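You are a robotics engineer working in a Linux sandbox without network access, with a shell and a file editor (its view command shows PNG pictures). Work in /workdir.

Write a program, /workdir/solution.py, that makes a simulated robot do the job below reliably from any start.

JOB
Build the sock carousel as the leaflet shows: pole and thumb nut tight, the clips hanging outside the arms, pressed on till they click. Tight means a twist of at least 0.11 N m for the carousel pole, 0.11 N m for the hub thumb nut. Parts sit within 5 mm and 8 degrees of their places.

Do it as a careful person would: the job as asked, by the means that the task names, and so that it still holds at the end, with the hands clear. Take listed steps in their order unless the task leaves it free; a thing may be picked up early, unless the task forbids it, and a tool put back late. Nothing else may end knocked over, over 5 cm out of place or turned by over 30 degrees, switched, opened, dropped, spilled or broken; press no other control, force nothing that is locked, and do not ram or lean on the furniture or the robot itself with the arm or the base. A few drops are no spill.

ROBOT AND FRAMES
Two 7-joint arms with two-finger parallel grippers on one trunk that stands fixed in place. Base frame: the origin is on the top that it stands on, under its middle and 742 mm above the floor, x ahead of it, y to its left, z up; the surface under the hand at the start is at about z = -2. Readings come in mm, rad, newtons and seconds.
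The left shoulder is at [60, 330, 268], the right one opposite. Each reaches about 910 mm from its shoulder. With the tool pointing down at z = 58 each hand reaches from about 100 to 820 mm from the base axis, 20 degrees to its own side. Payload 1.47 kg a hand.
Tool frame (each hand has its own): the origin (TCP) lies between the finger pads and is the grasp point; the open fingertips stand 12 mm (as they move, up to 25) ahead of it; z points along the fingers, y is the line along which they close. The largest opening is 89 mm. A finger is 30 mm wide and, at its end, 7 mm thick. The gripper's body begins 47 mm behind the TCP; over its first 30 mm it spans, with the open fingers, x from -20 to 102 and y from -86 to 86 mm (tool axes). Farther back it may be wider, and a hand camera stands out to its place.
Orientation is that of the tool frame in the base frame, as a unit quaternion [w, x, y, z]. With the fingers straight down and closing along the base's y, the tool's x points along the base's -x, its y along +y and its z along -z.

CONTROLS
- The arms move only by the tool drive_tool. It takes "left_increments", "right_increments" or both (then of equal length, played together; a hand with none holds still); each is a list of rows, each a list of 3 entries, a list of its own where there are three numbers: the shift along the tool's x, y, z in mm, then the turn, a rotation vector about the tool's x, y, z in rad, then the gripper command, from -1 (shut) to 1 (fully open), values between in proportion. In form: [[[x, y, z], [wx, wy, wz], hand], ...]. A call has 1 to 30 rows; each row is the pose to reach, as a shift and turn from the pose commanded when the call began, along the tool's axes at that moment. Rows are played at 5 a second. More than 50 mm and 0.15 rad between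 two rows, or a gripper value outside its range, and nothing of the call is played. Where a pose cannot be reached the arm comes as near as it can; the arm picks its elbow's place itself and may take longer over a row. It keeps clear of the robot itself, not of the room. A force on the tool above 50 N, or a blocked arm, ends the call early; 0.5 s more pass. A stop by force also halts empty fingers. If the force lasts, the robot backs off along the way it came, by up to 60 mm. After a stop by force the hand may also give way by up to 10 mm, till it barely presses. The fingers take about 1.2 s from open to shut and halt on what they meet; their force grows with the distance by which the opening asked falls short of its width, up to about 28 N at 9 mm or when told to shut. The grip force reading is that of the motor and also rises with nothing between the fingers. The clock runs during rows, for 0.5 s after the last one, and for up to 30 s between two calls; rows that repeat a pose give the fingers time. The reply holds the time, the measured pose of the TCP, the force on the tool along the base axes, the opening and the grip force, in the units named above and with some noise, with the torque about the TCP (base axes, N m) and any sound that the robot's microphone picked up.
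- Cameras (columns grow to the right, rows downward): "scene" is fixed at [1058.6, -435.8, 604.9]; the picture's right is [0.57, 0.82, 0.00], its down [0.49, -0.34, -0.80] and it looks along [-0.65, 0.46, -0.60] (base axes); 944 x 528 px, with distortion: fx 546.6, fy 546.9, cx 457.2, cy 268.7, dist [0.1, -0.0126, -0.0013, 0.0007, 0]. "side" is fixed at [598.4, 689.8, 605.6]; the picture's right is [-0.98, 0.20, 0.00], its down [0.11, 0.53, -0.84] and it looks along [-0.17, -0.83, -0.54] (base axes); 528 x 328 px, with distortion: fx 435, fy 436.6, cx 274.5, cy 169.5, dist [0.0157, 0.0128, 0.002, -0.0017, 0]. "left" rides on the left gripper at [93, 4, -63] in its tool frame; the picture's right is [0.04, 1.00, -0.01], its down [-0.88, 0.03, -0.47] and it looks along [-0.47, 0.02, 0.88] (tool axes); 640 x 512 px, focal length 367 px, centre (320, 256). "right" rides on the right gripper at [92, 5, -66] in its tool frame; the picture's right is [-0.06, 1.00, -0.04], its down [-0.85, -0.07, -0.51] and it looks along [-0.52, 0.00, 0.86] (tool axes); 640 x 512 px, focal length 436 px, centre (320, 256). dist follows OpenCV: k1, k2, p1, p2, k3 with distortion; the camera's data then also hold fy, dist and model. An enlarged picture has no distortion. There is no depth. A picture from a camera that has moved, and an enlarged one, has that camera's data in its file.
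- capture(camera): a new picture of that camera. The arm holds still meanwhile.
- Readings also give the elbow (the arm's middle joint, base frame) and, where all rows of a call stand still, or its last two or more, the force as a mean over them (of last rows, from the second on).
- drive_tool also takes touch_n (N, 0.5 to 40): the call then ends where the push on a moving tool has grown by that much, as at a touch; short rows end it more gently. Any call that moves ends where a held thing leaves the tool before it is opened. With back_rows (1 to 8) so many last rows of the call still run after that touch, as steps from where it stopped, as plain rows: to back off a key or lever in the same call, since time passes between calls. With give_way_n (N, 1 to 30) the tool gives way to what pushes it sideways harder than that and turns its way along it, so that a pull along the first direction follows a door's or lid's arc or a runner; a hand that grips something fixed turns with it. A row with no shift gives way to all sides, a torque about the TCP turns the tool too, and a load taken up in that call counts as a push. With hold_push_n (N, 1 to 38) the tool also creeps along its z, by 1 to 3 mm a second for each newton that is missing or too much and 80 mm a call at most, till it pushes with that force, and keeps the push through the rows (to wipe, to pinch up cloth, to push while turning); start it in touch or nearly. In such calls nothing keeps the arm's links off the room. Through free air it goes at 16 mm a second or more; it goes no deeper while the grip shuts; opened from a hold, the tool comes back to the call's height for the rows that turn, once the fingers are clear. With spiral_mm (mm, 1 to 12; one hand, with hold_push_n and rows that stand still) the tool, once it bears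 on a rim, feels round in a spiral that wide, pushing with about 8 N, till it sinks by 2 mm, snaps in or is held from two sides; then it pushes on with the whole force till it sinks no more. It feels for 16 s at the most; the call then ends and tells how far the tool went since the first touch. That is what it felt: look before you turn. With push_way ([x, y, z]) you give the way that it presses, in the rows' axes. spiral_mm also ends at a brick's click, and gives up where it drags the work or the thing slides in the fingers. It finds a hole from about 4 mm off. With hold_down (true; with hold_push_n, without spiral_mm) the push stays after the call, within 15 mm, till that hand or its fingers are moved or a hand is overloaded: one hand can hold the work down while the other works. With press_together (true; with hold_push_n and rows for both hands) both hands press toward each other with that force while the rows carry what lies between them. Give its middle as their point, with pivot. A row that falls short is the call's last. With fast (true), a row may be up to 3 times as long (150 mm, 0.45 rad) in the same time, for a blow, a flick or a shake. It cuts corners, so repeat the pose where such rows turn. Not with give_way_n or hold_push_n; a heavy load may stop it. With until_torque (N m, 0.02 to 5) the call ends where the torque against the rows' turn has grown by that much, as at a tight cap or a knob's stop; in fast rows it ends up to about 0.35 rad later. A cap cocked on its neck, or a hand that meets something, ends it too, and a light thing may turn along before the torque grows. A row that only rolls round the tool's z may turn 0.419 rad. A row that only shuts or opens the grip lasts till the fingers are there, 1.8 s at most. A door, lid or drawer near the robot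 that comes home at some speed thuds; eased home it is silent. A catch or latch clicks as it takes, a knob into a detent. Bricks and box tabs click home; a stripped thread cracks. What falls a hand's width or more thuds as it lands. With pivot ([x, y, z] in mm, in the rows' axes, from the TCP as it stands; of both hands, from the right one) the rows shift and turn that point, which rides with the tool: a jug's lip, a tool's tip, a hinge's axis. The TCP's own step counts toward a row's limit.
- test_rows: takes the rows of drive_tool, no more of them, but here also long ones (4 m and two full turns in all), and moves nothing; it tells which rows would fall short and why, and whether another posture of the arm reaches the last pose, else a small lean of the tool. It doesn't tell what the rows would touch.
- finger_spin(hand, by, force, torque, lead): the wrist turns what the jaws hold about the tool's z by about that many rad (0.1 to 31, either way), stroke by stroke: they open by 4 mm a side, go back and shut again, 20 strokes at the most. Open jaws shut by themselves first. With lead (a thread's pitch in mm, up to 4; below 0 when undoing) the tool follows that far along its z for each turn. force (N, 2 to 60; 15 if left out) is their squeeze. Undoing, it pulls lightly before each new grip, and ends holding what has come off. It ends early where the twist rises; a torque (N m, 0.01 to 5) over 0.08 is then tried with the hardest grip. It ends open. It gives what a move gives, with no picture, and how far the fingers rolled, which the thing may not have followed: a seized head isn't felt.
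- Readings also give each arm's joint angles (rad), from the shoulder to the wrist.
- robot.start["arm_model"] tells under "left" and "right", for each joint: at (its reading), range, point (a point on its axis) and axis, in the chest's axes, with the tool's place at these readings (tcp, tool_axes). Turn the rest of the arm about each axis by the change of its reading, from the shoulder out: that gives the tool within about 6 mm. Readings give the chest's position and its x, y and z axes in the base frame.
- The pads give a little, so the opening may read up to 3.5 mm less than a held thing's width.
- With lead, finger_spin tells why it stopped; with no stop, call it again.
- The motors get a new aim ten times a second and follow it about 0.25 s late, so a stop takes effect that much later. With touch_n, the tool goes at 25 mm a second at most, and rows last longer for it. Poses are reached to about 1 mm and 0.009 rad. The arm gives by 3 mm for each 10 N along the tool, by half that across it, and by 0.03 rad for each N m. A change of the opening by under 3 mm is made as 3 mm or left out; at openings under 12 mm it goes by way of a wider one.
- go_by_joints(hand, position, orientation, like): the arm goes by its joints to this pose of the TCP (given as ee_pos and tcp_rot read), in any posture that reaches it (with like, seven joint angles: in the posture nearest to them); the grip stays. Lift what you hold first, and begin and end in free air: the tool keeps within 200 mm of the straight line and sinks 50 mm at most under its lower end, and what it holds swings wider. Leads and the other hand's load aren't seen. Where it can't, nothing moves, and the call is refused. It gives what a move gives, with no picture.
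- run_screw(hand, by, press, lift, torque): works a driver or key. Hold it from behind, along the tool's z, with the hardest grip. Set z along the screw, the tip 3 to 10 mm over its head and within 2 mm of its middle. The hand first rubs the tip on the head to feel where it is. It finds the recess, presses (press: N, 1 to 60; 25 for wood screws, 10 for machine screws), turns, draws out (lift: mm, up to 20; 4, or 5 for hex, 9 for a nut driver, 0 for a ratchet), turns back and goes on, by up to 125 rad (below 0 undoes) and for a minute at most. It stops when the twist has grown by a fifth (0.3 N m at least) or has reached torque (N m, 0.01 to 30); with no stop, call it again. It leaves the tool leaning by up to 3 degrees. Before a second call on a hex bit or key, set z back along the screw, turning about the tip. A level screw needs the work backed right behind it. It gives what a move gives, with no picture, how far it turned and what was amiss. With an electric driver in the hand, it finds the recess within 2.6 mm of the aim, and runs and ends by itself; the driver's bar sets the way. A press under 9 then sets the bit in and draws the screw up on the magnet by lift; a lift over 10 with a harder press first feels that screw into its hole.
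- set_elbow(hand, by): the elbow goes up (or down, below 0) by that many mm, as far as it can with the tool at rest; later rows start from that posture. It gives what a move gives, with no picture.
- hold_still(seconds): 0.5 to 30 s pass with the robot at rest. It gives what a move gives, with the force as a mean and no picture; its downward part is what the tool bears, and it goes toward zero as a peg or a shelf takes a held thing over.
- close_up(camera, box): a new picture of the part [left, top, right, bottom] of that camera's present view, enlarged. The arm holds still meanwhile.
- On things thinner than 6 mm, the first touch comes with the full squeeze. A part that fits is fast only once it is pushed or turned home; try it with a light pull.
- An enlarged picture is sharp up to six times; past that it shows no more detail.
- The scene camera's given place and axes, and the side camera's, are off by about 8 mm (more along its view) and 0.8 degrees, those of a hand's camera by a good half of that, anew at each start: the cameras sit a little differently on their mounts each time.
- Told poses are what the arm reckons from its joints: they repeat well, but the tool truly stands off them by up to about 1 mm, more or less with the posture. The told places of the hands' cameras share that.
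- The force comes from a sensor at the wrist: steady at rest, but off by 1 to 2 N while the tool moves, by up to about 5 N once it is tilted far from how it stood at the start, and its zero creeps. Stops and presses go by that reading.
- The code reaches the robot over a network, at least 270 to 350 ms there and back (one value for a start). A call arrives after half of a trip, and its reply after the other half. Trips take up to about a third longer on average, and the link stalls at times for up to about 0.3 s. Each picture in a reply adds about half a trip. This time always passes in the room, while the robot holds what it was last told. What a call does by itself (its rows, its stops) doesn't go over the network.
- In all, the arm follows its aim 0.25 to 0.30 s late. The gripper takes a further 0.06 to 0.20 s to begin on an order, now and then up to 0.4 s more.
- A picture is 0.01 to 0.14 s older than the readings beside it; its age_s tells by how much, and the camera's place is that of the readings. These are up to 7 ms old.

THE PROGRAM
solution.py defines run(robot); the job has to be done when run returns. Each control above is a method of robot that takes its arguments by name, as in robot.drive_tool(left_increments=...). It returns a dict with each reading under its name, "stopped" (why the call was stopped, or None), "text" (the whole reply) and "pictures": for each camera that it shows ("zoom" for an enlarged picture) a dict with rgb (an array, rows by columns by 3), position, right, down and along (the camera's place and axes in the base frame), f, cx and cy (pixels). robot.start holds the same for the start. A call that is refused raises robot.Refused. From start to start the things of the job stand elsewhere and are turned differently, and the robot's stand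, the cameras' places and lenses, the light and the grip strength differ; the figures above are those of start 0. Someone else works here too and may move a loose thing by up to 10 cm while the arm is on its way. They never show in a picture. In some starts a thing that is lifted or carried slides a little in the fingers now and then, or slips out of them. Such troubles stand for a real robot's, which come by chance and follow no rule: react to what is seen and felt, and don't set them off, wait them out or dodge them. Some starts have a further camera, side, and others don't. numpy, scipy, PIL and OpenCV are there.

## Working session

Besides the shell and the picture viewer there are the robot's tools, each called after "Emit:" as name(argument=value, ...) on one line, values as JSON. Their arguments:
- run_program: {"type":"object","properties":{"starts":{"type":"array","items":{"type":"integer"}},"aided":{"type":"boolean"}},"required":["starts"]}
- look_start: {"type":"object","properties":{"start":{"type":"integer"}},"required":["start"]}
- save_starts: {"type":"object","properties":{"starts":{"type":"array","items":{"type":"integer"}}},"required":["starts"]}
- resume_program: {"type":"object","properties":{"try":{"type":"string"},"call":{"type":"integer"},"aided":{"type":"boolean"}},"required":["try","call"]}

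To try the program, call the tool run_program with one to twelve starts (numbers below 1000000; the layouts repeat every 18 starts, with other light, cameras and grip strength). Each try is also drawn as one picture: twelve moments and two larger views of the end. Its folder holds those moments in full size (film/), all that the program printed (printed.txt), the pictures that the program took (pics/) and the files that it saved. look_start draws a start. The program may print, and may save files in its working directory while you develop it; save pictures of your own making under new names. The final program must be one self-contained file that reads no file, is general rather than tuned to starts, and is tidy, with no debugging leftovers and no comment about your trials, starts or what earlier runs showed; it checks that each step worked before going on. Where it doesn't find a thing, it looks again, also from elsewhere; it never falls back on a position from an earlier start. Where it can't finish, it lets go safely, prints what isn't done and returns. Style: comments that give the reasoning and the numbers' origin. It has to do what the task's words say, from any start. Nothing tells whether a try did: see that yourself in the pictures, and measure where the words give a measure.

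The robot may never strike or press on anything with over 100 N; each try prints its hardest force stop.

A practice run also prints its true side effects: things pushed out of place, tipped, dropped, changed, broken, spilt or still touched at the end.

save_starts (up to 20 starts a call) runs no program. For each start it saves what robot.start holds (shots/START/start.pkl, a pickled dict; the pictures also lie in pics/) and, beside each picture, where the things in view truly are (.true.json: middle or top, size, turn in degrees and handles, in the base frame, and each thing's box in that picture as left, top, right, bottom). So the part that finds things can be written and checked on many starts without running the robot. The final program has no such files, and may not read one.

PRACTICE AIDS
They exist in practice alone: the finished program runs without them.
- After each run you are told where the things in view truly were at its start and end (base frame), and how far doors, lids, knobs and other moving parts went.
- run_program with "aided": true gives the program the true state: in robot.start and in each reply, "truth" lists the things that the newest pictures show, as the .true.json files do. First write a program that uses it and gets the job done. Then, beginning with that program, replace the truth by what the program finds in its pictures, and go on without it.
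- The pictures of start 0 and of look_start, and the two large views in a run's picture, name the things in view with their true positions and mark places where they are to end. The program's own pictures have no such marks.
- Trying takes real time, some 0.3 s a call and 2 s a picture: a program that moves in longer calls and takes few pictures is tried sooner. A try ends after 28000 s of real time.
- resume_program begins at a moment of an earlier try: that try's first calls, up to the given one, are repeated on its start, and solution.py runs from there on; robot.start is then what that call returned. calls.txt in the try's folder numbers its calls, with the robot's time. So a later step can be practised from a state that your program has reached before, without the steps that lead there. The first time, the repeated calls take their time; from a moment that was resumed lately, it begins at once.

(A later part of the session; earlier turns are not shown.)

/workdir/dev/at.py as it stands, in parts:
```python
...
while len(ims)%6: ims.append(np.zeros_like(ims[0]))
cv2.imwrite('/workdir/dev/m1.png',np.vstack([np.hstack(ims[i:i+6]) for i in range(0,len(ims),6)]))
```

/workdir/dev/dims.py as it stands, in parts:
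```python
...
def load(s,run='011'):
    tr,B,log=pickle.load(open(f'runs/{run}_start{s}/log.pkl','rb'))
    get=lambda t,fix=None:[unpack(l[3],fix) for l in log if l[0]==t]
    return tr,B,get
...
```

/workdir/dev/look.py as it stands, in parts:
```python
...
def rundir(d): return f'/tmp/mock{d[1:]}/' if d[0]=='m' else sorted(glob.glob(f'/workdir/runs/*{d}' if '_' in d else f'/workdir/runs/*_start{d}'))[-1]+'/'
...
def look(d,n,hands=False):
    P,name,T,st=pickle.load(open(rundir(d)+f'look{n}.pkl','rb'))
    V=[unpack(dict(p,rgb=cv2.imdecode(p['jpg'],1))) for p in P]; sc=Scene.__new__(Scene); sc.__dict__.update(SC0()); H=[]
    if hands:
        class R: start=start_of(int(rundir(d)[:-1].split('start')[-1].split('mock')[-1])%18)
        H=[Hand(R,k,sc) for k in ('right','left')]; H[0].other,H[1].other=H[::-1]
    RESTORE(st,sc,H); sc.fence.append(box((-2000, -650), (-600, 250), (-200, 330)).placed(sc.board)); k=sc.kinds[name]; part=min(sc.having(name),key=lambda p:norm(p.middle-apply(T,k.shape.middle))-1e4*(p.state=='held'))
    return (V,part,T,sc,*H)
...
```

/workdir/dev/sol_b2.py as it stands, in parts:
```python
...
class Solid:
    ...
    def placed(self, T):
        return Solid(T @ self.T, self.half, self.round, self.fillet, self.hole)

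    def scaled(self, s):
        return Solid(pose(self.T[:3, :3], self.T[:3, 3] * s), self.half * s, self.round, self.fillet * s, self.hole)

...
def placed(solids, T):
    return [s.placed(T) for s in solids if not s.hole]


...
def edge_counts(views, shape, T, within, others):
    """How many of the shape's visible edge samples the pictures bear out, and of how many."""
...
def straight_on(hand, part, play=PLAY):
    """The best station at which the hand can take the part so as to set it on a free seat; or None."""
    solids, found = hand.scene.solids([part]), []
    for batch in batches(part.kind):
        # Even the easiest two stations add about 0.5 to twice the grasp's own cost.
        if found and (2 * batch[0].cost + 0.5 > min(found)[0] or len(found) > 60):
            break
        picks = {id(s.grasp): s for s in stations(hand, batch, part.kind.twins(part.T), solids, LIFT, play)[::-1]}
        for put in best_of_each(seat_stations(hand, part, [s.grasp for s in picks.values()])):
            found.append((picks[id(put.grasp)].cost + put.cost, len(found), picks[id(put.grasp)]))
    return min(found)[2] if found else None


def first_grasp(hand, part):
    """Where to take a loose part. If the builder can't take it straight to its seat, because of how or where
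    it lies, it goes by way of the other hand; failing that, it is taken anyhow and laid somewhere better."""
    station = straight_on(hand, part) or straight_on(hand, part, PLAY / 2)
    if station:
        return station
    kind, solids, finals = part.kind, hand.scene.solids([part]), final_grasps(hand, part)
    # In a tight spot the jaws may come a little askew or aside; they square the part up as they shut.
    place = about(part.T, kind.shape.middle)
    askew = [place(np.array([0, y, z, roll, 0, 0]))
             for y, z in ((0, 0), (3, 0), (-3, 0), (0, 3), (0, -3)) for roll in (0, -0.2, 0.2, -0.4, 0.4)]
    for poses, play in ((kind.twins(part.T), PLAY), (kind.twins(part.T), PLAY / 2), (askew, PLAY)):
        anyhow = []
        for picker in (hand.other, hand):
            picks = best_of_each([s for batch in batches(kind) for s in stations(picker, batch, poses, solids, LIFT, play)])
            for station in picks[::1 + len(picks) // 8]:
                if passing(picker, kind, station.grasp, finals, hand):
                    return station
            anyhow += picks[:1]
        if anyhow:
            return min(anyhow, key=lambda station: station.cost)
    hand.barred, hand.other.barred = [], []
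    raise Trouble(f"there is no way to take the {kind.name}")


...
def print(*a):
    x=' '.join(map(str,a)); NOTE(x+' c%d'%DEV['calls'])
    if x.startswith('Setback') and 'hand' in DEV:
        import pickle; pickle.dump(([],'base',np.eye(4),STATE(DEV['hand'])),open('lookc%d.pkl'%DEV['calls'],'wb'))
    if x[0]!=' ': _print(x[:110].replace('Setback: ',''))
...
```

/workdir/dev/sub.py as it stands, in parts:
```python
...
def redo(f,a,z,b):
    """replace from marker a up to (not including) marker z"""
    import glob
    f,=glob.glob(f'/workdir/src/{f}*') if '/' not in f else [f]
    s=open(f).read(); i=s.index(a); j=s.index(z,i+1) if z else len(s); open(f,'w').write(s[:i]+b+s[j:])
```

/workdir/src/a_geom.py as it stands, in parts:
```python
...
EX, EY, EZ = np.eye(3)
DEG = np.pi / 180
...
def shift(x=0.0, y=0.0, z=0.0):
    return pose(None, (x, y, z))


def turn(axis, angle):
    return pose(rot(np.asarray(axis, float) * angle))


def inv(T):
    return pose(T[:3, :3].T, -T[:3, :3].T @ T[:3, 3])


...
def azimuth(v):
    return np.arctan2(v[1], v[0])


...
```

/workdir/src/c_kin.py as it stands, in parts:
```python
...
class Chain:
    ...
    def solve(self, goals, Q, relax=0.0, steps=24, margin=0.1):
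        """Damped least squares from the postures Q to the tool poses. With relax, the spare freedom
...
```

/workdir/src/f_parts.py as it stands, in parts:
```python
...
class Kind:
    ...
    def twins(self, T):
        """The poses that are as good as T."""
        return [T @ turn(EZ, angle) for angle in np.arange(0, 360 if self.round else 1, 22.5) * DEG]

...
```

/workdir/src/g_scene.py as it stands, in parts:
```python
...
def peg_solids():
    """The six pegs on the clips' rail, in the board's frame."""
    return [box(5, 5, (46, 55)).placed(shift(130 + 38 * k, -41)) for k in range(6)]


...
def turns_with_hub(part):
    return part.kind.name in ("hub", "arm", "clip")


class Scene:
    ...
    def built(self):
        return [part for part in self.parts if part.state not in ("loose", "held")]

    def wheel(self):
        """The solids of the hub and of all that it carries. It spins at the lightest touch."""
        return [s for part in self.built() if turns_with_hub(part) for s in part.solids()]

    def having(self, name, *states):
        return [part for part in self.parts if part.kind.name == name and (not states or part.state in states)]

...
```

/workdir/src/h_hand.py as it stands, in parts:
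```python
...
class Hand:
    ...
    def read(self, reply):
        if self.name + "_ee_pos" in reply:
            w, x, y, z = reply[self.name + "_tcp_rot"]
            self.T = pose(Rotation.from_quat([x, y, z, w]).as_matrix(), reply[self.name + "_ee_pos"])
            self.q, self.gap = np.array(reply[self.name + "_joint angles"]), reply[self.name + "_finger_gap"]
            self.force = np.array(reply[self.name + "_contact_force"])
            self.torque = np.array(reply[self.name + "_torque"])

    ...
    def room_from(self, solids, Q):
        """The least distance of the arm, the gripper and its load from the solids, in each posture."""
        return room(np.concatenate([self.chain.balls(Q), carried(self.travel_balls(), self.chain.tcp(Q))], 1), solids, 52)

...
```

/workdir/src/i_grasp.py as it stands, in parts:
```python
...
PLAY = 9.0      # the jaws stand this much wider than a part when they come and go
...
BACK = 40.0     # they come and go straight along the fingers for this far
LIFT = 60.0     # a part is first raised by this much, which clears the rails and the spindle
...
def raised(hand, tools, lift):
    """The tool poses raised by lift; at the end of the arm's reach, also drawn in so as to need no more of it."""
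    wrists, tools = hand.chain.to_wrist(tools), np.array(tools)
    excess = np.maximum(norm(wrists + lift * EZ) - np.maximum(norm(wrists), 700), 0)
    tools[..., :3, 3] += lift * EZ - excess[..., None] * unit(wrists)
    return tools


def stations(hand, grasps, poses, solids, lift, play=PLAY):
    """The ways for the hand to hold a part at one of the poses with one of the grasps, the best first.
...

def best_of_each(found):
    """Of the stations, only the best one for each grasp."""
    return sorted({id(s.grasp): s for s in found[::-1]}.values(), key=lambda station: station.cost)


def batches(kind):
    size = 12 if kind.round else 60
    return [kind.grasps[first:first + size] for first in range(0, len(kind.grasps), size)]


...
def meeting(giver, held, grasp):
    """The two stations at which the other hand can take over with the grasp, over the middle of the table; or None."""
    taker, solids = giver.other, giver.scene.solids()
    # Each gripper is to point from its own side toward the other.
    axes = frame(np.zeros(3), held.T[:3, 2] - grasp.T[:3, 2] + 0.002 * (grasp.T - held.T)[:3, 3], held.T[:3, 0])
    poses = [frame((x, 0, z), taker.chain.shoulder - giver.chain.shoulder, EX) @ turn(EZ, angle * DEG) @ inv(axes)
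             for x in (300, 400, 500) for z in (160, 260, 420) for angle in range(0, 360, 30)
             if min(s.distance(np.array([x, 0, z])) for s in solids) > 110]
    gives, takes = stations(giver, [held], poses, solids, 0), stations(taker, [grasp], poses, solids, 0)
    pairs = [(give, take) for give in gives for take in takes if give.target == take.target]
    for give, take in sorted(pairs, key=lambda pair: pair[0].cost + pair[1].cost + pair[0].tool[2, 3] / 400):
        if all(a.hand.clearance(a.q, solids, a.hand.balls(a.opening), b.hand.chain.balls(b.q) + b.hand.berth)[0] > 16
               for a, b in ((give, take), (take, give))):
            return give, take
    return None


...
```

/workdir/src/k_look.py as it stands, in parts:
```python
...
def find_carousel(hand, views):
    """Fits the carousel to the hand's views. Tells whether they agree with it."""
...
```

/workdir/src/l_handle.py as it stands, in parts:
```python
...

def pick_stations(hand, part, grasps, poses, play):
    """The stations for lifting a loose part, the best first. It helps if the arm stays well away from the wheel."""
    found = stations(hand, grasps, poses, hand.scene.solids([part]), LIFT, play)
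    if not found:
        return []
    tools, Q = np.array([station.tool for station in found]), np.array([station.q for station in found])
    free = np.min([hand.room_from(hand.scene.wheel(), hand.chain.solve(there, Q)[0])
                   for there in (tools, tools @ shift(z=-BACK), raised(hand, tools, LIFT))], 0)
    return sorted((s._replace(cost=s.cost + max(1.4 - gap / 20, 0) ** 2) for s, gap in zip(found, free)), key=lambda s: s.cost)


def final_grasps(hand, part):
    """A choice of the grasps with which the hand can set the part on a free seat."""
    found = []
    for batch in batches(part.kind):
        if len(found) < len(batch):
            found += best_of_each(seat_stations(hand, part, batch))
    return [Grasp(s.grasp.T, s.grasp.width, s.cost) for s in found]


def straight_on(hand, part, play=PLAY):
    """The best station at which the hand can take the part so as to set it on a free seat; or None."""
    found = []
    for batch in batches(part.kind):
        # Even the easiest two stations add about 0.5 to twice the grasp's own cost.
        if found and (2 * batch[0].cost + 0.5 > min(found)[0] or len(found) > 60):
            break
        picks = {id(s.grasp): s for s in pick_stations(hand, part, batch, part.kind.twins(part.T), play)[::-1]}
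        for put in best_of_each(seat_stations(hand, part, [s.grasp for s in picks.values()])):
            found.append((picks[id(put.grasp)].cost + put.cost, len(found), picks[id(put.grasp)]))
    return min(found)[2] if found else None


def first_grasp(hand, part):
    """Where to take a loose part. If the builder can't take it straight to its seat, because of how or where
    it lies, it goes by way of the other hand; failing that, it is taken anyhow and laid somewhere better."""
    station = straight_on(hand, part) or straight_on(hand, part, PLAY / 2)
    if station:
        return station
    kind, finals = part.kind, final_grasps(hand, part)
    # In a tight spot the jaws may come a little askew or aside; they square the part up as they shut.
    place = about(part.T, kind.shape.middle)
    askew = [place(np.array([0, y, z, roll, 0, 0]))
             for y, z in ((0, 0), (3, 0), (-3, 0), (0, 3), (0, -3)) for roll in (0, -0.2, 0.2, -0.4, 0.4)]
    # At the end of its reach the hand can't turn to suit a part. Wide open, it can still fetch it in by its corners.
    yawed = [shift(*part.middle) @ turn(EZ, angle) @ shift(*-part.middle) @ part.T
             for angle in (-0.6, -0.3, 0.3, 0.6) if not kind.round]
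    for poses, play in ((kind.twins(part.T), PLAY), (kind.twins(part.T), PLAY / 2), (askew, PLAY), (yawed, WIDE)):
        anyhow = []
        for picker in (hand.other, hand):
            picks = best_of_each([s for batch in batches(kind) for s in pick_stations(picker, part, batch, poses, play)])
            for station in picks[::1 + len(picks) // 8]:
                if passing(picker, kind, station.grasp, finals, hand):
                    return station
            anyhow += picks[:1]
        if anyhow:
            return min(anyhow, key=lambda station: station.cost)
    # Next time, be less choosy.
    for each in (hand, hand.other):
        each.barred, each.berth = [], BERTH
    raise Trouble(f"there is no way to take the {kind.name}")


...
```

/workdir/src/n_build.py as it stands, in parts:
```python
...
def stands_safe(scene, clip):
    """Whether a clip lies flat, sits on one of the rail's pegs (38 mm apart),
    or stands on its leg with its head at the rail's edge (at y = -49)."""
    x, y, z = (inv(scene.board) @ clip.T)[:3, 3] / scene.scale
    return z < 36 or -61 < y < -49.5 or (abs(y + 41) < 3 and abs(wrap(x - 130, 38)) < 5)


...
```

```bash
cd /workdir && cat > /tmp/ed5.py <<'EOF'
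import sys; sys.path.insert(0,'/workdir/dev'); from sub import *
redo('l_handle','def pick_stations','def final_grasps','')
sub('i_grasp','def best_of_each(found):','''def shy_stations(hand, grasps, poses, solids, lift, play=PLAY):
    """The same stations, rated also by how far under 28 mm the arm's room from the wheel gets."""
    found = stations(hand, grasps, poses, solids, lift, play)
    if not found:
        return []
    tools, Q = np.array([station.tool for station in found]), np.array([station.q for station in found])
    free = np.min([hand.room_from(hand.scene.wheel(), hand.chain.solve(there, Q)[0])
                   for there in (tools, tools @ shift(z=-BACK), raised(hand, tools, lift))], 0)
    rated = [station._replace(cost=station.cost + (max(28 - gap, 0) / 20) ** 2) for station, gap in zip(found, free)]
    return sorted(rated, key=lambda station: station.cost)


def best_of_each(found):''')
sub('i_grasp','gives, takes = stations(giver, [held], poses, solids, 0), stations(taker','gives, takes = shy_stations(giver, [held], poses, solids, 0), shy_stations(taker')
sub('l_handle','''    found = []
    for batch in batches(part.kind):
        # Even''','''    solids, found = hand.scene.solids([part]), []
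    for batch in batches(part.kind):
        # Even''')
sub('l_handle','pick_stations(hand, part, batch, part.kind.twins(part.T), play)','shy_stations(hand, batch, part.kind.twins(part.T), solids, LIFT, play)')
sub('l_handle','kind, finals = part.kind, final_grasps(hand, part)','kind, solids, finals = part.kind, hand.scene.solids([part]), final_grasps(hand, part)')
sub('l_handle','pick_stations(picker, part, batch, poses, play)','shy_stations(picker, batch, poses, solids, LIFT, play)')
EOF
./py /tmp/ed5.py; cat > dev/t_s.py <<'EOF'
from look import *
for spec in sys.argv[1:]:
    d,n=spec.split(':'); V,clip,T,scene,hand,L=look(d,n,True); clip.T=T
    if not hand.calibrated: hand=L
    out=[]
    for pegs in (0,1):
        if pegs: scene.furniture=scene.furniture+placed([s.scaled(scene.scale) for s in peg_solids()],scene.board)
        if stands_safe(scene,clip):
            scene.parts=[p for p in scene.parts]
            f=[s for b in batches(clip.kind)[:3] for s in stations(hand,b,[clip.T],scene.solids([clip]),LIFT)]
            s=min(f,key=lambda s:s.cost) if f else None
            out.append('pick %d %s'%(len(f),s and '%.2f %s w%.0f'%(s.cost,s.grasp.T[:3,3].round(),s.grasp.width))); continue
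        x = np.clip((inv(scene.board) @ clip.T)[0, 3] / scene.scale, 120, 330)
        goal = scene.board @ shift(*np.multiply((x, -58, 43), scene.scale)) @ turn(EZ, -90 * DEG) @ turn(EY, -3 * DEG)
        solids = scene.solids([clip]); s=None
        for batch in batches(clip.kind):
            grasps = [station.grasp for station in best_of_each(stations(hand, batch, [goal], solids, 0))]
            f=stations(hand, grasps, [clip.T], solids, 0)
            if f: s=f[0]; break
        out.append('steady %s'%(s and '%.2f %s w%.0f'%(s.cost,s.grasp.T[:3,3].round(),s.grasp.width)))
    print(spec,((inv(scene.board)@clip.T)[:3,3]/scene.scale).round(),out)
EOF
(timeout 500 ./py dev/t_s.py 111:3 111:4 111:5 111:6 112:3 112:4 114:5 114:6 115:3 115:4 116:3 116:4 121:5 > dev/o1.txt 2>&1 & timeout 500 ./py dev/t_s.py 121:6 122:5 122:6 122:7 122:8 128:5 128:6 132:5 132:6 133:3 133:4 136:5 136:6 123:92 > dev/o2.txt 2>&1; wait); cat dev/o1.txt dev/o2.txt | cut -c1-220
```

```text
111:3 [311. -40.  46.] ['steady 1.63 [ 8. -1. 33.] w30', 'steady 2.50 [ 8. -9. 33.] w30']
111:4 [310. -56.  43.] ['pick 0 None', 'pick 0 None']
111:5 [115. -49.  46.] ['steady 1.78 [ 8. -0. 30.] w30', 'steady 1.64 [  8. -12.  30.] w30']
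111:6 [121. -56.  42.] ['pick 0 None', 'pick 0 None']
112:3 [332. -40.  46.] ['steady 1.68 [ 7.  2. 33.] w28', 'steady 1.93 [ 7.  5. 34.] w28']
112:4 [330. -56.  42.] ['pick 0 None', 'pick 0 None']
114:5 [330. -40.  46.] ['steady 1.69 [ 8.  2. 33.] w29', 'steady 1.86 [ 8.  5. 32.] w29']
114:6 [331. -56.  42.] ['pick 0 None', 'pick 0 None']
115:3 [331. -46.  47.] ['steady 1.60 [ 8. -1. 33.] w29', 'steady 1.68 [ 8.  5. 32.] w29']
115:4 [330. -57.  43.] ['pick 2 1.97 [ 8. -0. 30.] w29', 'pick 0 None']
116:3 [219. -44.  46.] ['steady 1.26 [ 8. -0. 30.] w28', 'steady 1.99 [ 8.  2. 34.] w28']
116:4 [220. -56.  43.] ['pick 5 2.24 [ 8. -0. 30.] w28', 'pick 0 None']
121:5 [336. -41.  46.] ['steady 1.64 [ 8. -1. 33.] w29', 'steady 1.87 [ 8.  2. 34.] w29']
121:6 [330. -56.  42.] ['pick 0 None', 'pick 0 None']
122:5 [178. -40.  46.] ['steady 1.30 [ 8. -0. 30.] w29', 'steady 2.37 [ 8.  1. 36.] w29']
122:6 [177. -56.  43.] ['pick 0 None', 'pick 0 None']
122:7 [140. -44.  46.] ['steady 1.24 [ 8. -0. 30.] w29', 'steady 1.87 [ 8.  5. 34.] w29']
122:8 [141. -56.  42.] ['pick 0 None', 'pick 0 None']
128:5 [113. -41.  46.] ['steady 1.26 [ 8. -0. 30.] w29', 'steady 1.67 [  8. -12.  30.] w29']
128:6 [120. -56.  42.] ['pick 0 None', 'pick 0 None']
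132:5 [332. -40.  46.] ['steady 1.68 [ 8.  2. 33.] w28', 'steady 1.93 [ 8.  5. 34.] w28']
132:6 [331. -56.  42.] ['pick 0 None', 'pick 0 None']
133:3 [329. -45.  47.] ['steady 1.60 [ 8.  2. 33.] w29', 'steady 1.92 [ 8.  5. 34.] w29']
133:4 [329. -56.  43.] ['pick 0 None', 'pick 0 None']
136:5 [293. -49.  46.] ['steady 1.25 [ 8. -0. 30.] w29', 'steady 1.92 [ 8.  5. 34.] w29']
136:6 [292. -56.  42.] ['pick 0 None', 'pick 0 None']
123:92 [130. -40.  45.] ['pick 0 None', 'pick 0 None']
```

```bash
cd /workdir && sed -n 1,75p src/f_parts.py; sed -n 25,30p src/c_kin.py; grep -n '"clip"' -A4 src/f_parts.py | tail -12
```

```text
# --------------------------------------------------------------------------
# The parts. Sizes are measured from close pictures of a full-size kit; each
# kit has one scale for all of them, which is measured anew at the start.
# --------------------------------------------------------------------------

def ramp(x, low, high):
    return np.clip((x - low) / (high - low), 0, 1)


# How well colours suit a material, from 0 to 1. Red over blue is about 1.4 for the board; the
# orange plastic has 2.7 or more, and 1.5 or more of red over green. The added counts damp the grain.

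def wooden(rgb):
    warmth = (rgb[..., 0] + 6) / (rgb[..., 2] + 6)
    return ramp(warmth, 1.18, 1.32) * ramp(warmth, 3.0, 2.4)


def orange(rgb):
    r, g, b = np.moveaxis(rgb + 6, -1, 0)
    return ramp(r / g * np.sqrt(r / b), 1.62, 2.1)


def teal(rgb):
    return ramp((rgb[..., 1] + 6) / (rgb[..., 0] + 6), 1.15, 1.4)


def grey(rgb):
    r, g, b = np.moveaxis(rgb + 12, -1, 0)
    return ramp(np.minimum(np.minimum(r, g), b) / np.maximum(np.maximum(r, g), b), 0.68, 0.84)


def pale(rgb):
    return grey(rgb) * ramp(rgb[..., 2], 20, 220)


def dark(rgb):
    return grey(rgb) * ramp(rgb[..., 1], 160, 60)


Grasp = namedtuple("Grasp", "T width cost")

# A way to lie: the size of the face that shows from above, how high over the
# table that face may be, and the poses that the part may have, seen from it.
Lie = namedtuple("Lie", "size heights poses")


def lie(size, heights, middle, depth, ups, along=EX, turns=(0, 180), slopes=(0,)):
    """The part's point middle is depth under the face, one of its axes ups is up, and along is the face's length."""
    return Lie(size, heights, [shift(z=-depth) @ turn(EZ, angle * DEG) @ turn(EY, slope * DEG) @ inv(frame(middle, up, along))
                               for up in ups for angle in turns for slope in slopes])


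class Kind:
    """A kind of part, in its own frame: z is up when it is fitted, and the origin is where it seats.
    round_ says that its turn about z does not matter. Each of the pinches is a box between two
    faces that the pads may close on, along the box's y. proof is the least share of its edges
    that pictures must bear out."""

    def __init__(self, name, count, scale, solids, colour, pinches, lies, round_=False, pitch=2.0, proof=0.5):
        self.name, self.count, self.round, self.proof = name, count, round_, proof
        self.shape = Shape([s.scaled(scale) for s in solids], pitch, colour)
        self.solids = self.shape.bulk
        self.balls = np.vstack([Solid(s.T, np.maximum(s.half, 4), s.round).balls(10) for s in self.solids])
        self.lies = [Lie(np.multiply(size, scale), np.multiply(heights, scale),
                         [pose(T[:3, :3], T[:3, 3] * scale) for T in poses]) for size, heights, poses in lies]
        # The turns that leave it looking much the same.
        levels = [[T for T in poses if np.abs(T[2, :3]).max() > 0.999] for _, _, poses in self.lies]
        self.flips = [np.eye(4)] + [inv(poses[0]) @ T for poses in levels for T in poses[1:]]
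        rows = sorted((row for pinch, cost in pinches for row in self.grasps_on(pinch.scaled(scale), cost)),
                      key=lambda row: row[2])
        self.grasps = [Grasp(*row) for row in rows]

    def twins(self, T):
        """The poses that are as good as T."""
        return [T @ turn(EZ, angle) for angle in np.arange(0, 360 if self.round else 1, 22.5) * DEG]
def tip_reach(gap):
    """How far the fingertips stand ahead of the TCP. The fingers swing on 55 mm
    links: 12 mm when open, and the full 25 mm at an opening of 18 mm."""
    return np.sqrt(55.0 ** 2 - (gap / 2 - 9.0) ** 2) - 29.9


137:        Kind("clip", 6, scale, [box((-7, 23), 14, (8.3, 13), 0.8), box(14, 14, (0, 9.3), 0.5),
138-                                box((9.4, 13.1), 12.2, (-15, 9.3), 0.4), box((18.4, 22.2), 12.2, (-15, 9.3), 0.4),
139-                                box((9.4, 22.2), 12.2, (-32, -14), 0.4), box((11, 21), 11, (-44, -31), 1.5)], teal,
140-             [(box(14, 30, (0, 13)).placed(shift(8) @ turn(EZ, np.pi / 2)), 0), (box((-7, 15), 14, (0, 13)), 0.7),
141-              (box(12.2, 12.8, (-32, -10)).placed(shift(15.8) @ turn(EZ, np.pi / 2)), 1.5),
```

```bash
cd /workdir && sed -n 76,104p src/f_parts.py; sed -i "s/batches(clip.kind)\[:3\]/batches(clip.kind)[:14]/; s/s.grasp.T\[:3,3\].round(),s.grasp.width/str(s.grasp.T[:3,3].round())+str(s.grasp.T[:3,2].round(1))+'%.1f'%s.grasp.cost,s.grasp.width/g" dev/t_s.py; (timeout 500 ./py dev/t_s.py 111:3 111:4 111:6 112:4 115:4 116:3 116:4 > dev/o1.txt 2>&1 & timeout 500 ./py dev/t_s.py 122:5 122:6 122:7 122:8 133:4 136:5 136:6 123:92 > dev/o2.txt 2>&1; wait); cat dev/o1.txt dev/o2.txt | cut -c1-220; grep -h "did not get the clip" -B3 runs/03[167]_start*/log.txt | grep -v still | cut -c1-170
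```

```text
    def grasps_on(self, pinch, cost):
        """Rows of (tool pose, width, cost). Good grasps have much of the pads on the part,
        come from above, and lie near the line along which the part is pushed home."""
        width, half = 2 * pinch.half[1], pinch.half
        tip = tip_reach(width)
        face = np.array(list(itertools.product(np.linspace(-1, 1, 21), [0], np.linspace(-1, 1, 21)))) * half
        gripper = np.vstack([s.balls(12) for s in finger_solids(width + 2) + palm_solids(shift(z=-500))])
        sites = [np.linspace(-1, 1, int(h / 9) + 1) * (h - 12) if h > 20 else [0] for h in half[::2]]
        rows = []
        # At the end of the arm's reach the lean has to be just right.
        angles = np.array([*range(0, 181, 15), 22, 26, 36] if self.round else [*range(0, 360, 15), 22, -22]) * DEG
        for x, z, angle, depth, aside in itertools.product(
                *sites, angles, (-2, -0.5, 1, 2.5, 4, 6, 10, 16), [0] if half[::2].max() > 20 else (0, -9, 9, -12, 12)):
            tool = shift(x, 0, z) @ turn(EY, angle + np.pi) @ shift(aside, 0, depth - tip)
            p = apply(inv(tool), face)
            touching = face[(np.abs(p[:, 0]) < 14) & (p[:, 2] < tip - 1) & (p[:, 2] > tip - 34)]
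            bite = min(np.ptp(touching[:, ::2], axis=0) / np.minimum(2 * half[::2], 14)) if len(touching) else 0
            # A round part must be held past its middle, or it would be squeezed out.
            if bite > 0.29 and (not self.round or np.ptp(touching[:, 0]) > 1.7 * half[0]):
                tool, touching = pinch.T @ tool, apply(pinch.T, touching)
                lever, spread = norm(touching.mean(0)[:2]), norm(touching - touching.mean(0)).mean()
                area = len(touching) / len(face) * 4 * half[0] * half[2]
                slant = np.arccos(np.clip(-tool[2, 2], -1, 1))
                rows += [(tool @ turn(EZ, flip), width, cost + lever / 60 + 1 / spread + 2 / np.sqrt(area) + 0.4 * slant
                          + 0.2 / min(bite, 1) + 0.02 * abs(aside) + 0.005 * depth) for flip in (0, np.pi)]
        free = room(carried(gripper, [row[0] for row in rows]), self.solids, 2) > 0
        return [row for row, ok in zip(rows, free) if ok]

111:3 [311. -40.  46.] ['steady 1.63 [ 8. -1. 33.][ 0.   0.4 -0.9]1.4 w30', 'steady 2.50 [ 8. -9. 33.][ 0.   0.7 -0.7]1.7 w30']
111:4 [310. -56.  43.] ['pick 2 2.61 [ 8.  2. 33.][ 0.   0.3 -1. ]1.4 w30', 'pick 0 None']
111:6 [121. -56.  42.] ['pick 10 1.76 [ 8. -0. 32.][ 0.  0. -1.]1.2 w30', 'pick 0 None']
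112:4 [330. -56.  42.] ['pick 0 None', 'pick 0 None']
115:4 [330. -57.  43.] ['pick 20 1.65 [ 8. -0. 32.][ 0.  0. -1.]1.2 w29', 'pick 2 2.47 [ 8. 12. 30.][ 0.  0. -1.]1.5 w29']
116:3 [219. -44.  46.] ['steady 1.26 [ 8. -0. 30.][ 0.  0. -1.]1.1 w28', 'steady 1.99 [ 8.  2. 34.][ 0.   0.3 -1. ]1.6 w28']
116:4 [220. -56.  43.] ['pick 41 1.69 [ 8. -0. 31.][ 0.  0. -1.]1.2 w28', 'pick 0 None']
122:5 [178. -40.  46.] ['steady 1.30 [ 8. -0. 30.][ 0.  0. -1.]1.0 w29', 'steady 2.37 [ 8.  1. 36.][ 0.   0.4 -0.9]1.9 w29']
122:6 [177. -56.  43.] ['pick 8 1.74 [ 8. -0. 32.][ 0.  0. -1.]1.2 w29', 'pick 0 None']
122:7 [140. -44.  46.] ['steady 1.24 [ 8. -0. 30.][ 0.  0. -1.]1.0 w29', 'steady 1.87 [ 8.  5. 34.][ 0.   0.3 -1. ]1.6 w29']
122:8 [141. -56.  42.] ['pick 28 1.89 [12.  0. 27.][-0.4  0.  -0.9]1.5 w14', 'pick 0 None']
133:4 [329. -56.  43.] ['pick 6 1.82 [ 8. -0. 32.][ 0.  0. -1.]1.2 w29', 'pick 0 None']
136:5 [293. -49.  46.] ['steady 1.25 [ 8. -0. 30.][ 0.  0. -1.]1.0 w29', 'steady 1.92 [ 8.  5. 34.][ 0.   0.3 -1. ]1.6 w29']
136:6 [292. -56.  42.] ['pick 24 1.80 [ 8. -0. 32.][ 0.  0. -1.]1.2 w29', 'pick 0 None']
123:92 [130. -40.  45.] ['pick 0 None', 'pick 0 None']
seize clip right cost 1.74 grasp [7.8 9.0 28.6] [0.0 0.0 -1.0] [-0.0 1.0 0.0] w 29.2 tool z [0.0 0.0 -1.0]
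  shut [-0.1 -1.0 3.0] gap 39.6 [-1.9 -1.1 3.7]
Setback: the fingers did not get the clip. c924
--
  STOP drive_tool stopped in row 6 (right hand): the force on the tool changed by as much as was asked; the commanded pose now lies on the row's line, as far along as the
  shut [-0.0 0.2 2.9] gap 39.2 [-1.1 -0.6 0.8]
Setback: the fingers did not get the clip. c948
--
seize clip right cost 1.70 grasp [7.5 -0.0 31.5] [0.0 0.0 -1.0] [-0.0 1.0 0.0] w 28.2 tool z [0.0 -0.1 -1.0]
  shut [-0.8 0.1 2.8] gap 38.3 [0.3 0.8 2.3]
Setback: the fingers did not get the clip. c1022
--
  STOP drive_tool stopped in row 2 (right hand): the force on the tool changed by as much as was asked; the commanded pose now lies on the row's line, as far along as the
  shut [4.1 -4.4 36.9] gap 40.0 [3.6 -1.2 -2.0]
Setback: the fingers did not get the clip. c1120
--
  STOP drive_tool stopped in row 5 (right hand): the force on the tool changed by as much as was asked; the commanded pose now lies on the row's line, as far along as the
  shut [0.2 -0.2 4.5] gap 38.4 [-1.1 0.6 0.5]
Setback: the fingers did not get the clip. c764
--
  STOP drive_tool stopped in row 6 (right hand): the force on the tool changed by as much as was asked; the commanded pose now lies on the row's line, as far along as the
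  shut [-0.4 0.6 4.1] gap 38.4 [-0.5 0.6 0.4]
Setback: the fingers did not get the clip. c783
--
  STOP drive_tool stopped in row 5 (right hand): the force on the tool changed by as much as was asked; the commanded pose now lies on the row's line, as far along as the
  shut [0.5 -0.1 2.9] gap 38.4 [-0.1 0.6 0.2]
Setback: the fingers did not get the clip. c802
--
  STOP drive_tool stopped in row 6 (right hand): the force on the tool changed by as much as was asked; the commanded pose now lies on the row's line, as far along as the
  shut [0.4 0.5 3.5] gap 38.1 [-0.3 0.4 1.1]
Setback: the fingers did not get the clip. c1024
```

```bash
cd /workdir && cat > dev/t_s2.py <<'EOF'
from look import *
import re
for d in sys.argv[1:]:
    txt=open(rundir(d)+'log.txt').read(); txt=txt[txt.index('== done nut'):] if '== done nut' in txt else ''
    last=None
    for n in re.findall(r'inspect clip .*#(\d+)',txt):
        P,name,T,st=pickle.load(open(rundir(d)+f'look{n}.pkl','rb'))
        if last is None: last=look(d,n)[3]
        p=(inv(last.board)@T)[:3,3]/last.scale
        if not (-62<p[1]<-50 and 38<p[2]<48): continue
        V,clip,T,scene,hand,L=look(d,n,True); clip.T=T
        if not hand.calibrated: hand=L
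        hand.barred=[]; out=[]
        for pegs in (0,1):
            if pegs: scene.furniture=scene.furniture+placed([s.scaled(scene.scale) for s in peg_solids()],scene.board)
            t=time.time(); s=straight_on(hand,clip)
            out.append(s and '%.2f %s %s g%.2f w%.0f toolz %s %.0fs'%(s.cost,s.grasp.T[:3,3].round(),s.grasp.T[:3,2].round(1),s.grasp.cost,s.grasp.width,s.tool[:3,2].round(1),time.time()-t))
        print(d,n,p.round(),out,flush=True)
EOF
(timeout 500 ./py dev/t_s2.py 133 122 115 111 112 > dev/o1.txt 2>&1 & timeout 500 ./py dev/t_s2.py 136 116 128 132 121 > dev/o2.txt 2>&1; wait); cat dev/o1.txt dev/o2.txt | cut -c1-240
```

```text
133 66 [329. -56.  42.] ['2.10 [ 8. -0. 32.] [ 0.  0. -1.] g1.20 w29 toolz [ 0.1 -0.  -1. ] 0s', '1.97 [13.  0. 27.] [ 0.  0. -1.] g1.68 w13 toolz [ 0.1 -0.  -1. ] 1s']
133 67 [288. -58.  43.] ['1.68 [ 8. -0. 30.] [ 0.  0. -1.] g1.05 w29 toolz [ 0.1 -0.  -1. ] 0s', '2.32 [ 8. 12. 30.] [ 0.  0. -1.] g1.45 w29 toolz [ 0.1 -0.  -1. ] 1s']
133 68 [288. -58.  43.] ['1.59 [ 8. -0. 32.] [ 0.  0. -1.] g1.20 w29 toolz [ 0.1 -0.  -1. ] 0s', '2.09 [16.  0. 27.] [ 0.  0. -1.] g1.82 w13 toolz [ 0.1 -0.  -1. ] 2s']
133 69 [242. -54.  45.] ['1.20 [ 8. -0. 29.] [ 0.  0. -1.] g0.90 w29 toolz [-0.1  0.  -1. ] 0s', '1.78 [ 4.  0. 29.] [ 0.  0. -1.] g1.43 w13 toolz [-0.1  0.  -1. ] 0s']
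133 84 [131. -50.  46.] ['1.79 [ 8.  7. 31.] [-0.  -0.3 -1. ] g1.14 w29 toolz [-0.2 -0.2 -1. ] 0s', '3.25 [ 6.  0. 32.] [ 0.3  0.  -1. ] g1.87 w13 toolz [ 0.1 -0.  -1. ] 1s']
133 89 [329. -57.  42.] ['2.34 [ 8. -0. 32.] [ 0.  0. -1.] g1.20 w29 toolz [ 0.1  0.  -1. ] 0s', '1.96 [13.  0. 27.] [ 0.  0. -1.] g1.68 w13 toolz [ 0.1  0.  -1. ] 1s']
133 94 [288. -58.  43.] ['1.58 [ 8. -0. 32.] [ 0.  0. -1.] g1.20 w29 toolz [ 0.1 -0.  -1. ] 0s', '2.33 [ 8. 12. 30.] [ 0.  0. -1.] g1.45 w29 toolz [ 0.1 -0.  -1. ] 1s']
122 82 [314. -56.  44.] ['1.78 [ 8.  2. 33.] [ 0.   0.3 -1. ] g1.39 w29 toolz [ 0.3 -0.  -1. ] 1s', None]
122 102 [177. -56.  42.] ['1.82 [13.  0. 29.] [-0.4  0.  -0.9] g1.56 w14 toolz [ 0.   0.3 -1. ] 1s', '2.18 [17.  0. 28.] [-0.5  0.  -0.9] g1.69 w14 toolz [ 0.1  0.4 -0.9] 1s']
122 104 [141. -56.  42.] ['1.95 [16.  0. 27.] [-0.5  0.  -0.9] g1.60 w14 toolz [ 0.   0.4 -0.9] 1s', '2.02 [22.  0. 24.] [-0.7  0.  -0.7] g1.79 w14 toolz [ 0.1  0.6 -0.8] 1s']
111 87 [310. -56.  42.] ['2.29 [ 8.  2. 35.] [ 0.   0.3 -1. ] g1.57 w30 toolz [ 0.3 -0.  -1. ] 0s', None]
111 92 [279. -56.  45.] ['1.58 [ 8. -7. 31.] [ 0.   0.3 -1. ] g1.13 w30 toolz [ 0.2  0.1 -1. ] 0s', None]
111 102 [205. -56.  43.] ['1.46 [ 8. -0. 30.] [ 0.  0. -1.] g1.04 w30 toolz [ 0.  0. -1.] 0s', '2.05 [10.  0. 28.] [-0.3  0.  -1. ] g1.47 w14 toolz [-0.   0.3 -1. ] 1s']
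111 107 [146. -51.  45.] ['1.66 [ 8.  7. 31.] [-0.  -0.3 -1. ] g1.13 w30 toolz [-0.3  0.1 -1. ] 1s', '1.93 [ 8.  7. 31.] [-0.  -0.3 -1. ] g1.13 w30 toolz [-0.3  0.1 -1. ] 0s']
111 112 [121. -56.  42.] ['3.09 [10.  0. 30.] [-0.3  0.  -1. ] g1.53 w14 toolz [-0.   0.2 -1. ] 1s', '2.61 [27.  0. 20.] [-0.9  0.  -0.5] g1.99 w14 toolz [-0.   0.8 -0.6] 2s']
112 75 [331. -56.  42.] ['2.91 [ 7.  1. 35.] [ 0.   0.4 -0.9] g1.97 w28 toolz [ 0.4 -0.1 -0.9] 0s', None]
112 95 [175. -56.  43.] ['2.13 [ 7. -0. 30.] [ 0.  0. -1.] g1.06 w28 toolz [ 0. -0. -1.] 1s', '2.05 [16.  0. 28.] [-0.5  0.  -0.9] g1.72 w13 toolz [-0.   0.5 -0.9] 1s']
112 100 [135. -58.  43.] ['2.03 [ 7.  2. 34.] [-0.  -0.4 -0.9] g1.60 w28 toolz [-0.4  0.1 -0.9] 1s', '3.31 [16.  0. 29.] [ 0.  0. -1.] g1.90 w13 toolz [-0. -0. -1.] 2s']
136 91 [328. -57.  45.] ['1.32 [ 8. -0. 29.] [ 0.  0. -1.] g0.90 w29 toolz [-0.1  0.  -1. ] 0s', '1.84 [ 4.  0. 29.] [ 0.  0. -1.] g1.43 w13 toolz [-0.1  0.  -1. ] 0s']
136 96 [292. -56.  42.] ['1.96 [ 8. -0. 32.] [ 0.  0. -1.] g1.20 w29 toolz [ 0.1 -0.1 -1. ] 0s', '1.98 [13.  0. 27.] [ 0.  0. -1.] g1.68 w13 toolz [ 0.1 -0.1 -1. ] 1s']
136 107 [162. -51.  46.] ['1.49 [ 8.  7. 31.] [-0.  -0.3 -1. ] g1.14 w29 toolz [-0.2 -0.2 -1. ] 0s', '2.01 [16.  0. 27.] [-0.5  0.  -0.9] g1.60 w13 toolz [-0.5  0.3 -0.8] 1s']
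136 117 [292. -57.  42.] ['1.95 [ 8. -0. 32.] [ 0.  0. -1.] g1.20 w29 toolz [ 0.1 -0.1 -1. ] 0s', '1.97 [13.  0. 27.] [ 0.  0. -1.] g1.68 w13 toolz [ 0.1 -0.1 -1. ] 1s']
116 72 [311. -51.  46.] ['1.51 [ 8. -7. 31.] [ 0.   0.3 -1. ] g1.15 w28 toolz [ 0.3  0.1 -1. ] 0s', '1.77 [  8. -10.  31.] [ 0.   0.4 -0.9] g1.34 w28 toolz [ 0.4  0.1 -0.9] 0s']
116 82 [253. -52.  45.] ['1.22 [ 8. -0. 28.] [ 0.  0. -1.] g0.91 w28 toolz [-0.   0.1 -1. ] 0s', '2.04 [13.  0. 28.] [-0.4  0.  -0.9] g1.57 w13 toolz [-0.   0.5 -0.9] 1s']
116 87 [220. -56.  43.] ['1.70 [ 8. -0. 31.] [ 0.  0. -1.] g1.21 w28 toolz [ 0.  -0.1 -1. ] 0s', '1.99 [13.  0. 27.] [ 0.  0. -1.] g1.68 w13 toolz [ 0.  -0.1 -1. ] 1s']
116 93 [128. -56.  44.] ['1.97 [21.  0. 23.] [-0.7  0.  -0.7] g1.75 w13 toolz [ 0.   0.7 -0.7] 2s', '1.97 [21.  0. 23.] [-0.7  0.  -0.7] g1.75 w13 toolz [ 0.   0.7 -0.7] 1s']
116 98 [220. -56.  43.] ['1.68 [ 8. -0. 31.] [ 0.  0. -1.] g1.21 w28 toolz [-0.  -0.1 -1. ] 0s', '2.00 [13.  0. 27.] [ 0.  0. -1.] g1.68 w13 toolz [-0.  -0.1 -1. ] 1s']
128 99 [204. -51.  46.] ['1.18 [ 8. -0. 29.] [ 0.  0. -1.] g0.90 w29 toolz [-0.   0.1 -1. ] 0s', '2.09 [13.  0. 29.] [ 0.  0. -1.] g1.74 w14 toolz [-0.   0.1 -1. ] 1s']
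128 110 [121. -57.  41.] ['2.67 [25.  0. 18.] [-0.9  0.  -0.5] g1.86 w14 toolz [ 0.   0.8 -0.6] 2s', '2.75 [26.  0. 19.] [-0.9  0.  -0.5] g1.93 w14 toolz [ 0.   0.8 -0.6] 2s']
132 79 [331. -57.  41.] [None, None]
132 83 [290. -51.  45.] ['1.53 [ 8. -7. 31.] [ 0.   0.3 -1. ] g1.15 w28 toolz [ 0.2  0.1 -1. ] 0s', '2.58 [ 3.  0. 32.] [ 0.4  0.  -0.9] g1.88 w13 toolz [ 0.  -0.3 -1. ] 2s']
121 81 [330. -56.  42.] ['2.48 [ 8.  2. 35.] [ 0.   0.3 -1. ] g1.58 w29 toolz [ 0.3 -0.1 -1. ] 0s', '3.09 [ 8.  5. 34.] [ 0.   0.3 -1. ] g1.62 w29 toolz [ 0.3 -0.1 -1. ] 0s']
121 86 [280. -56.  43.] ['2.04 [ 8.  2. 35.] [ 0.   0.3 -1. ] g1.58 w29 toolz [ 0.3 -0.1 -1. ] 0s', None]
121 91 [247. -51.  46.] ['1.32 [ 8. -0. 27.] [ 0.  0. -1.] g0.83 w29 toolz [-0.   0.1 -1. ] 0s', '2.33 [ 4.  0. 29.] [ 0.  0. -1.] g1.43 w14 toolz [-0.   0.1 -1. ] 1s']
121 102 [177. -52.  46.] ['1.50 [ 8.  7. 31.] [-0.  -0.3 -1. ] g1.14 w29 toolz [-0.2  0.1 -1. ] 1s', '1.95 [ 8.  7. 32.] [-0.  -0.3 -1. ] g1.37 w29 toolz [-0.2  0.1 -1. ] 0s']
121 107 [142. -54.  45.] ['1.86 [ 8. 10. 31.] [-0.  -0.4 -0.9] g1.32 w29 toolz [-0.4  0.2 -0.9] 1s', '1.86 [ 8. 10. 31.] [-0.  -0.4 -0.9] g1.32 w29 toolz [-0.4  0.2 -0.9] 1s']
```

```bash
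cd /workdir && cp dev/src_bak6/j_survey.py src/j_survey.py && cat > /tmp/ed6.py <<'EOF'
import sys; sys.path.insert(0,'/workdir/dev'); from sub import *
redo('g_scene','def peg_solids','def leaflet_solid','')
EOF
./py /tmp/ed6.py; grep -c peg_solids src/*.py | grep -v ':0'; (timeout 540 ./py dev/mock.py 44 > dev/o1.txt 2>&1 & timeout 540 ./py dev/mock.py 51 +sm > dev/o2.txt 2>&1; wait); tail -n 8 dev/o1.txt dev/o2.txt | cut -c1-220; grep -h "Setback\|Not fin\|built" dev/mock44.txt dev/mock51.txt | cut -c1-200
```

```text
==> dev/o1.txt <==
44 set down nut right  | sim 1651 s, cpu 266 s, 232 pics, 834 calls, H []

==> dev/o2.txt <==
51 !!slide | !!slide | !!slide | !!slide | sim 1558 s, cpu 225 s, 218 pics, 797 calls, H []
The carousel is built.
The carousel is built.
```

```bash
cd /workdir && cat > dev/t_t.py <<'EOF'
from look import *
import re,lib
lib.note=lambda *a:None
rng=np.random.default_rng(0)
for d in sys.argv[1:]:
    ns=re.findall(r'seat (?:clip|nut) fast.*#(\d+)',open(rundir(d)+'log.txt').read()); out=[]
    for n in ns:
        V,part,T,sc,hand,L=look(d,n,True); hub,=sc.having('hub'); H=hub.T.copy(); keep=[(p,p.T) for p in sc.built()]
        r=[]
        for a in (0,rng.uniform(-180,180)):
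            for p,T0 in keep: p.T=shift(*H[:3,3])@turn(EZ,a*DEG*turns_with_hub(p))@shift(*-H[:3,3])@T0
            ok=find_carousel(hand,V); r.append('%.0f%s'%(azimuth((inv(H)@hub.T)[:,0])/DEG,'' if ok else '!'))
        tot=[int(edge_counts(V,p.kind.shape,p.T,0.5,sc.solids([p]))[1]) for p in sc.having('clip','fitted')]
        out.append('%d:%s(%s)'%(len(sc.having('clip','fast','fitted')),','.join(r),min(tot+[999])))
    print(d,' '.join(out),flush=True)
EOF
(timeout 500 ./py dev/t_t.py 123 124 125 126 128 > dev/o1.txt 2>&1 & timeout 500 ./py dev/t_t.py 131 132 133 136 137 138 > dev/o2.txt 2>&1; wait); cat dev/o1.txt dev/o2.txt | cut -c1-240
```

```text
123 0:0,60(999) 1:-0,-0(999) 2:-0,-0(191) 3:-0,-0(202) 4:-0,-0(281) 5:0,0(288) 6:-0,59(237) 6:0,61(220)
124 0:-0,-0(999) 1:0,0(999) 2:-0,-0(309) 3:-0,-0(318) 4:-0,180(302) 5:0,0(283) 6:0,60(261) 6:-0,-120(228)
125 0:-0,120(999) 1:-0,-0(999) 2:0,0(304) 3:0,0(228) 4:0,0(287) 5:-0,-0(270) 6:0,60(237) 6:0,60(276)
126 0:-0,60(999) 1:-0,-0(999) 2:0,0(284) 3:-0,-0(285) 4:-0,0(284) 5:-0,0(281) 6:-0,60(270) 6:-0,-60(275)
128 0:-0,-121(999) 1:-0,-0(999) 2:-0,-0(248) 3:0,0(281) 4:-0,0(248) 5:0,-0(255) 6:0,179(284) 6:0,-61(289)
131 0:-0,59(999) 1:-0,-3(999) 2:0,0(284) 3:0,0(307) 4:0,180(309) 5:0,0(279) 6:0,60(293) 6:-0,60(275)
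132 0:-0,-0(999) 1:-0,-0(999) 2:-0,-0(309) 3:-0,-0(307) 4:-0,-0(263) 5:0,0(262) 6:0,60(225) 6:-0,-121(287)
133 0:0,120(999) 1:-0,-0(999) 2:0,0(257) 3:-0,-0(298) 4:0,-179(255) 5:0,0(287) 6:0,60(164) 6:0,60(237)
136 0:-0,60(999) 1:-0,-0(999) 2:0,-179(290) 3:-0,-0(278) 4:-0,-0(255) 5:-0,0(261) 6:0,60(213) 6:-0,-60(242)
137 0:-0,-121(999) 1:0,0(999) 2:-0,-0(345) 3:0,0(326) 4:0,0(321) 5:-0,-0(268) 6:0,-180(293) 6:-0,-61(268)
138 0:0,0(999) 1:-0,-0(999) 2:0,0(220) 3:0,0(262) 4:-0,-0(219) 5:0,0(243) 6:-0,-119(262) 6:-0,60(223)
```

```bash
cd /workdir; grep -n "^found\|Setback\|^inspect" runs/037_start135/log.txt | tail -n 42 | head -30 | cut -c1-170; grep -n '"arm"' -A5 src/f_parts.py | cut -c1-200
```

```text
15:found clip 0.82 [751.1 -304.9 34.9] 1.00
16:found clip 0.77 [825.0 -320.1 32.9] 1.00
17:found clip 0.75 [679.3 -306.2 34.9] 1.00
18:found clip 0.74 [719.3 -315.4 34.5] 0.99
19:found clip 0.73 [798.4 -316.2 33.2] 1.00
20:found clip 0.70 [860.6 -302.2 34.9] 1.00
25:inspect pole 3 0.75 moved 0.14 0.00 [767.4 -156.3 22.5] up 0.00 #3 c76 E[-0.6 -0.3 -0.5] 90/90
61:inspect hub 3 0.93 moved 0.14 0.00 [426.6 -324.3 16.4] up 1.00 #10 c160 E[-0.4 -0.3  0.4] 0/0
112:inspect arm 3 0.84 moved 0.49 0.01 [257.1 -70.2 4.8] up 0.99 #16 c224 E[ 0.1 -0.2 -0.2] 9/9 yaw-96
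164:inspect arm 3 0.84 moved 0.24 0.00 [366.4 -368.4 10.1] up 1.00 #22 c289 E[-0.6 -0.4  0.1] 2/2 yaw-98
212:Setback: the arm is not on its seat. c346
217:inspect arm 3 0.84 moved 0.67 0.02 [312.1 -155.3 25.3] up 1.00 #28 c461 E[ 0.1 -0.3  0.3] 1/0 yaw-96
270:inspect arm 3 0.86 moved 0.56 0.03 [318.3 -187.6 24.9] up 1.00 #34 c528 E[ 0.3  0.4 -0.1] 0/0 yaw-95
321:Setback: the arm is not on its seat. c585
326:inspect arm 3 0.83 moved 1.72 0.04 [313.9 -231.0 24.7] up 1.00 #40 c701 E[-0.1  0.  -0.3] 1/0 yaw-90
375:inspect arm 3 0.81 moved 0.73 0.04 [208.7 -317.8 10.0] up 1.00 #46 c762 E[-0.3  0.2 -0. ] 3/2 yaw-90
425:found arm 0.71 [502.0 -235.7 229.7] -1.00
426:inspect arm 3 0.20 moved 4.75 1.64 [499.6 -238.5 227.7] up 0.07 #52 c927 E[-3.4 -2.5 14.7] 86/0 yaw-88
427:Setback: the arm is not where it was. c927
432:found arm 0.71 [505.6 -238.0 227.5] -0.98
433:inspect arm 3 0.24 moved 13.8 3.12 [505.7 -238.3 217.9] up 0.96 #54 c1044 E[ 2.7 -2.3  4.9] 15/0 yaw-88
434:Setback: the arm is not where it was. c1044
439:found arm 0.74 [501.9 -236.2 224.6] -0.99
440:inspect arm 3 0.31 moved 6.21 0.06 [502.1 -236.4 221.0] up -1.00 #56 c1160 E[-0.9 -0.4  8. ] 177/0 yaw-88
441:Setback: the arm is not where it was. c1160
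446:Setback: a missing arm is nowhere to be seen. c1270
451:Setback: a missing arm is nowhere to be seen. c1379
456:found arm 0.71 [502.2 -235.6 229.8] -1.00
457:inspect arm 3 0.23 moved 5.31 1.67 [502.9 -232.4 227.1] up 0.14 #60 c1496 E[-0.1  3.6 14.1] 82/0 yaw-88
458:Setback: the arm is not where it was. c1496
132:        Kind("arm", 6, scale, [box((-4, 95), 12, (0, 10), 1.1), box(8, 8, (-15, 1), 0.3),
133-                               box((85.5, 90.5), 5, (9, 17), 0.3)], pale,
134-             [(box((4, 94), 12, (0, 10)), 0), (box((10, 82), 10, 12).placed(shift(z=5) @ turn(EX, np.pi / 2)), 0),
135-              (box(8, 8, (-15, 0)).placed(turn(EZ, np.pi / 2)), 2), (box(8, 8, (-15, 0)), 2)],
136-             [lie([99, 12], [11, 20, 29, 38, 47], (45.5, 0, 5), 4, [EZ, EY, -EY, -EZ], slopes=(-12, 0, 12))]),
137-        Kind("clip", 6, scale, [box((-7, 23), 14, (8.3, 13), 0.8), box(14, 14, (0, 9.3), 0.5),
```

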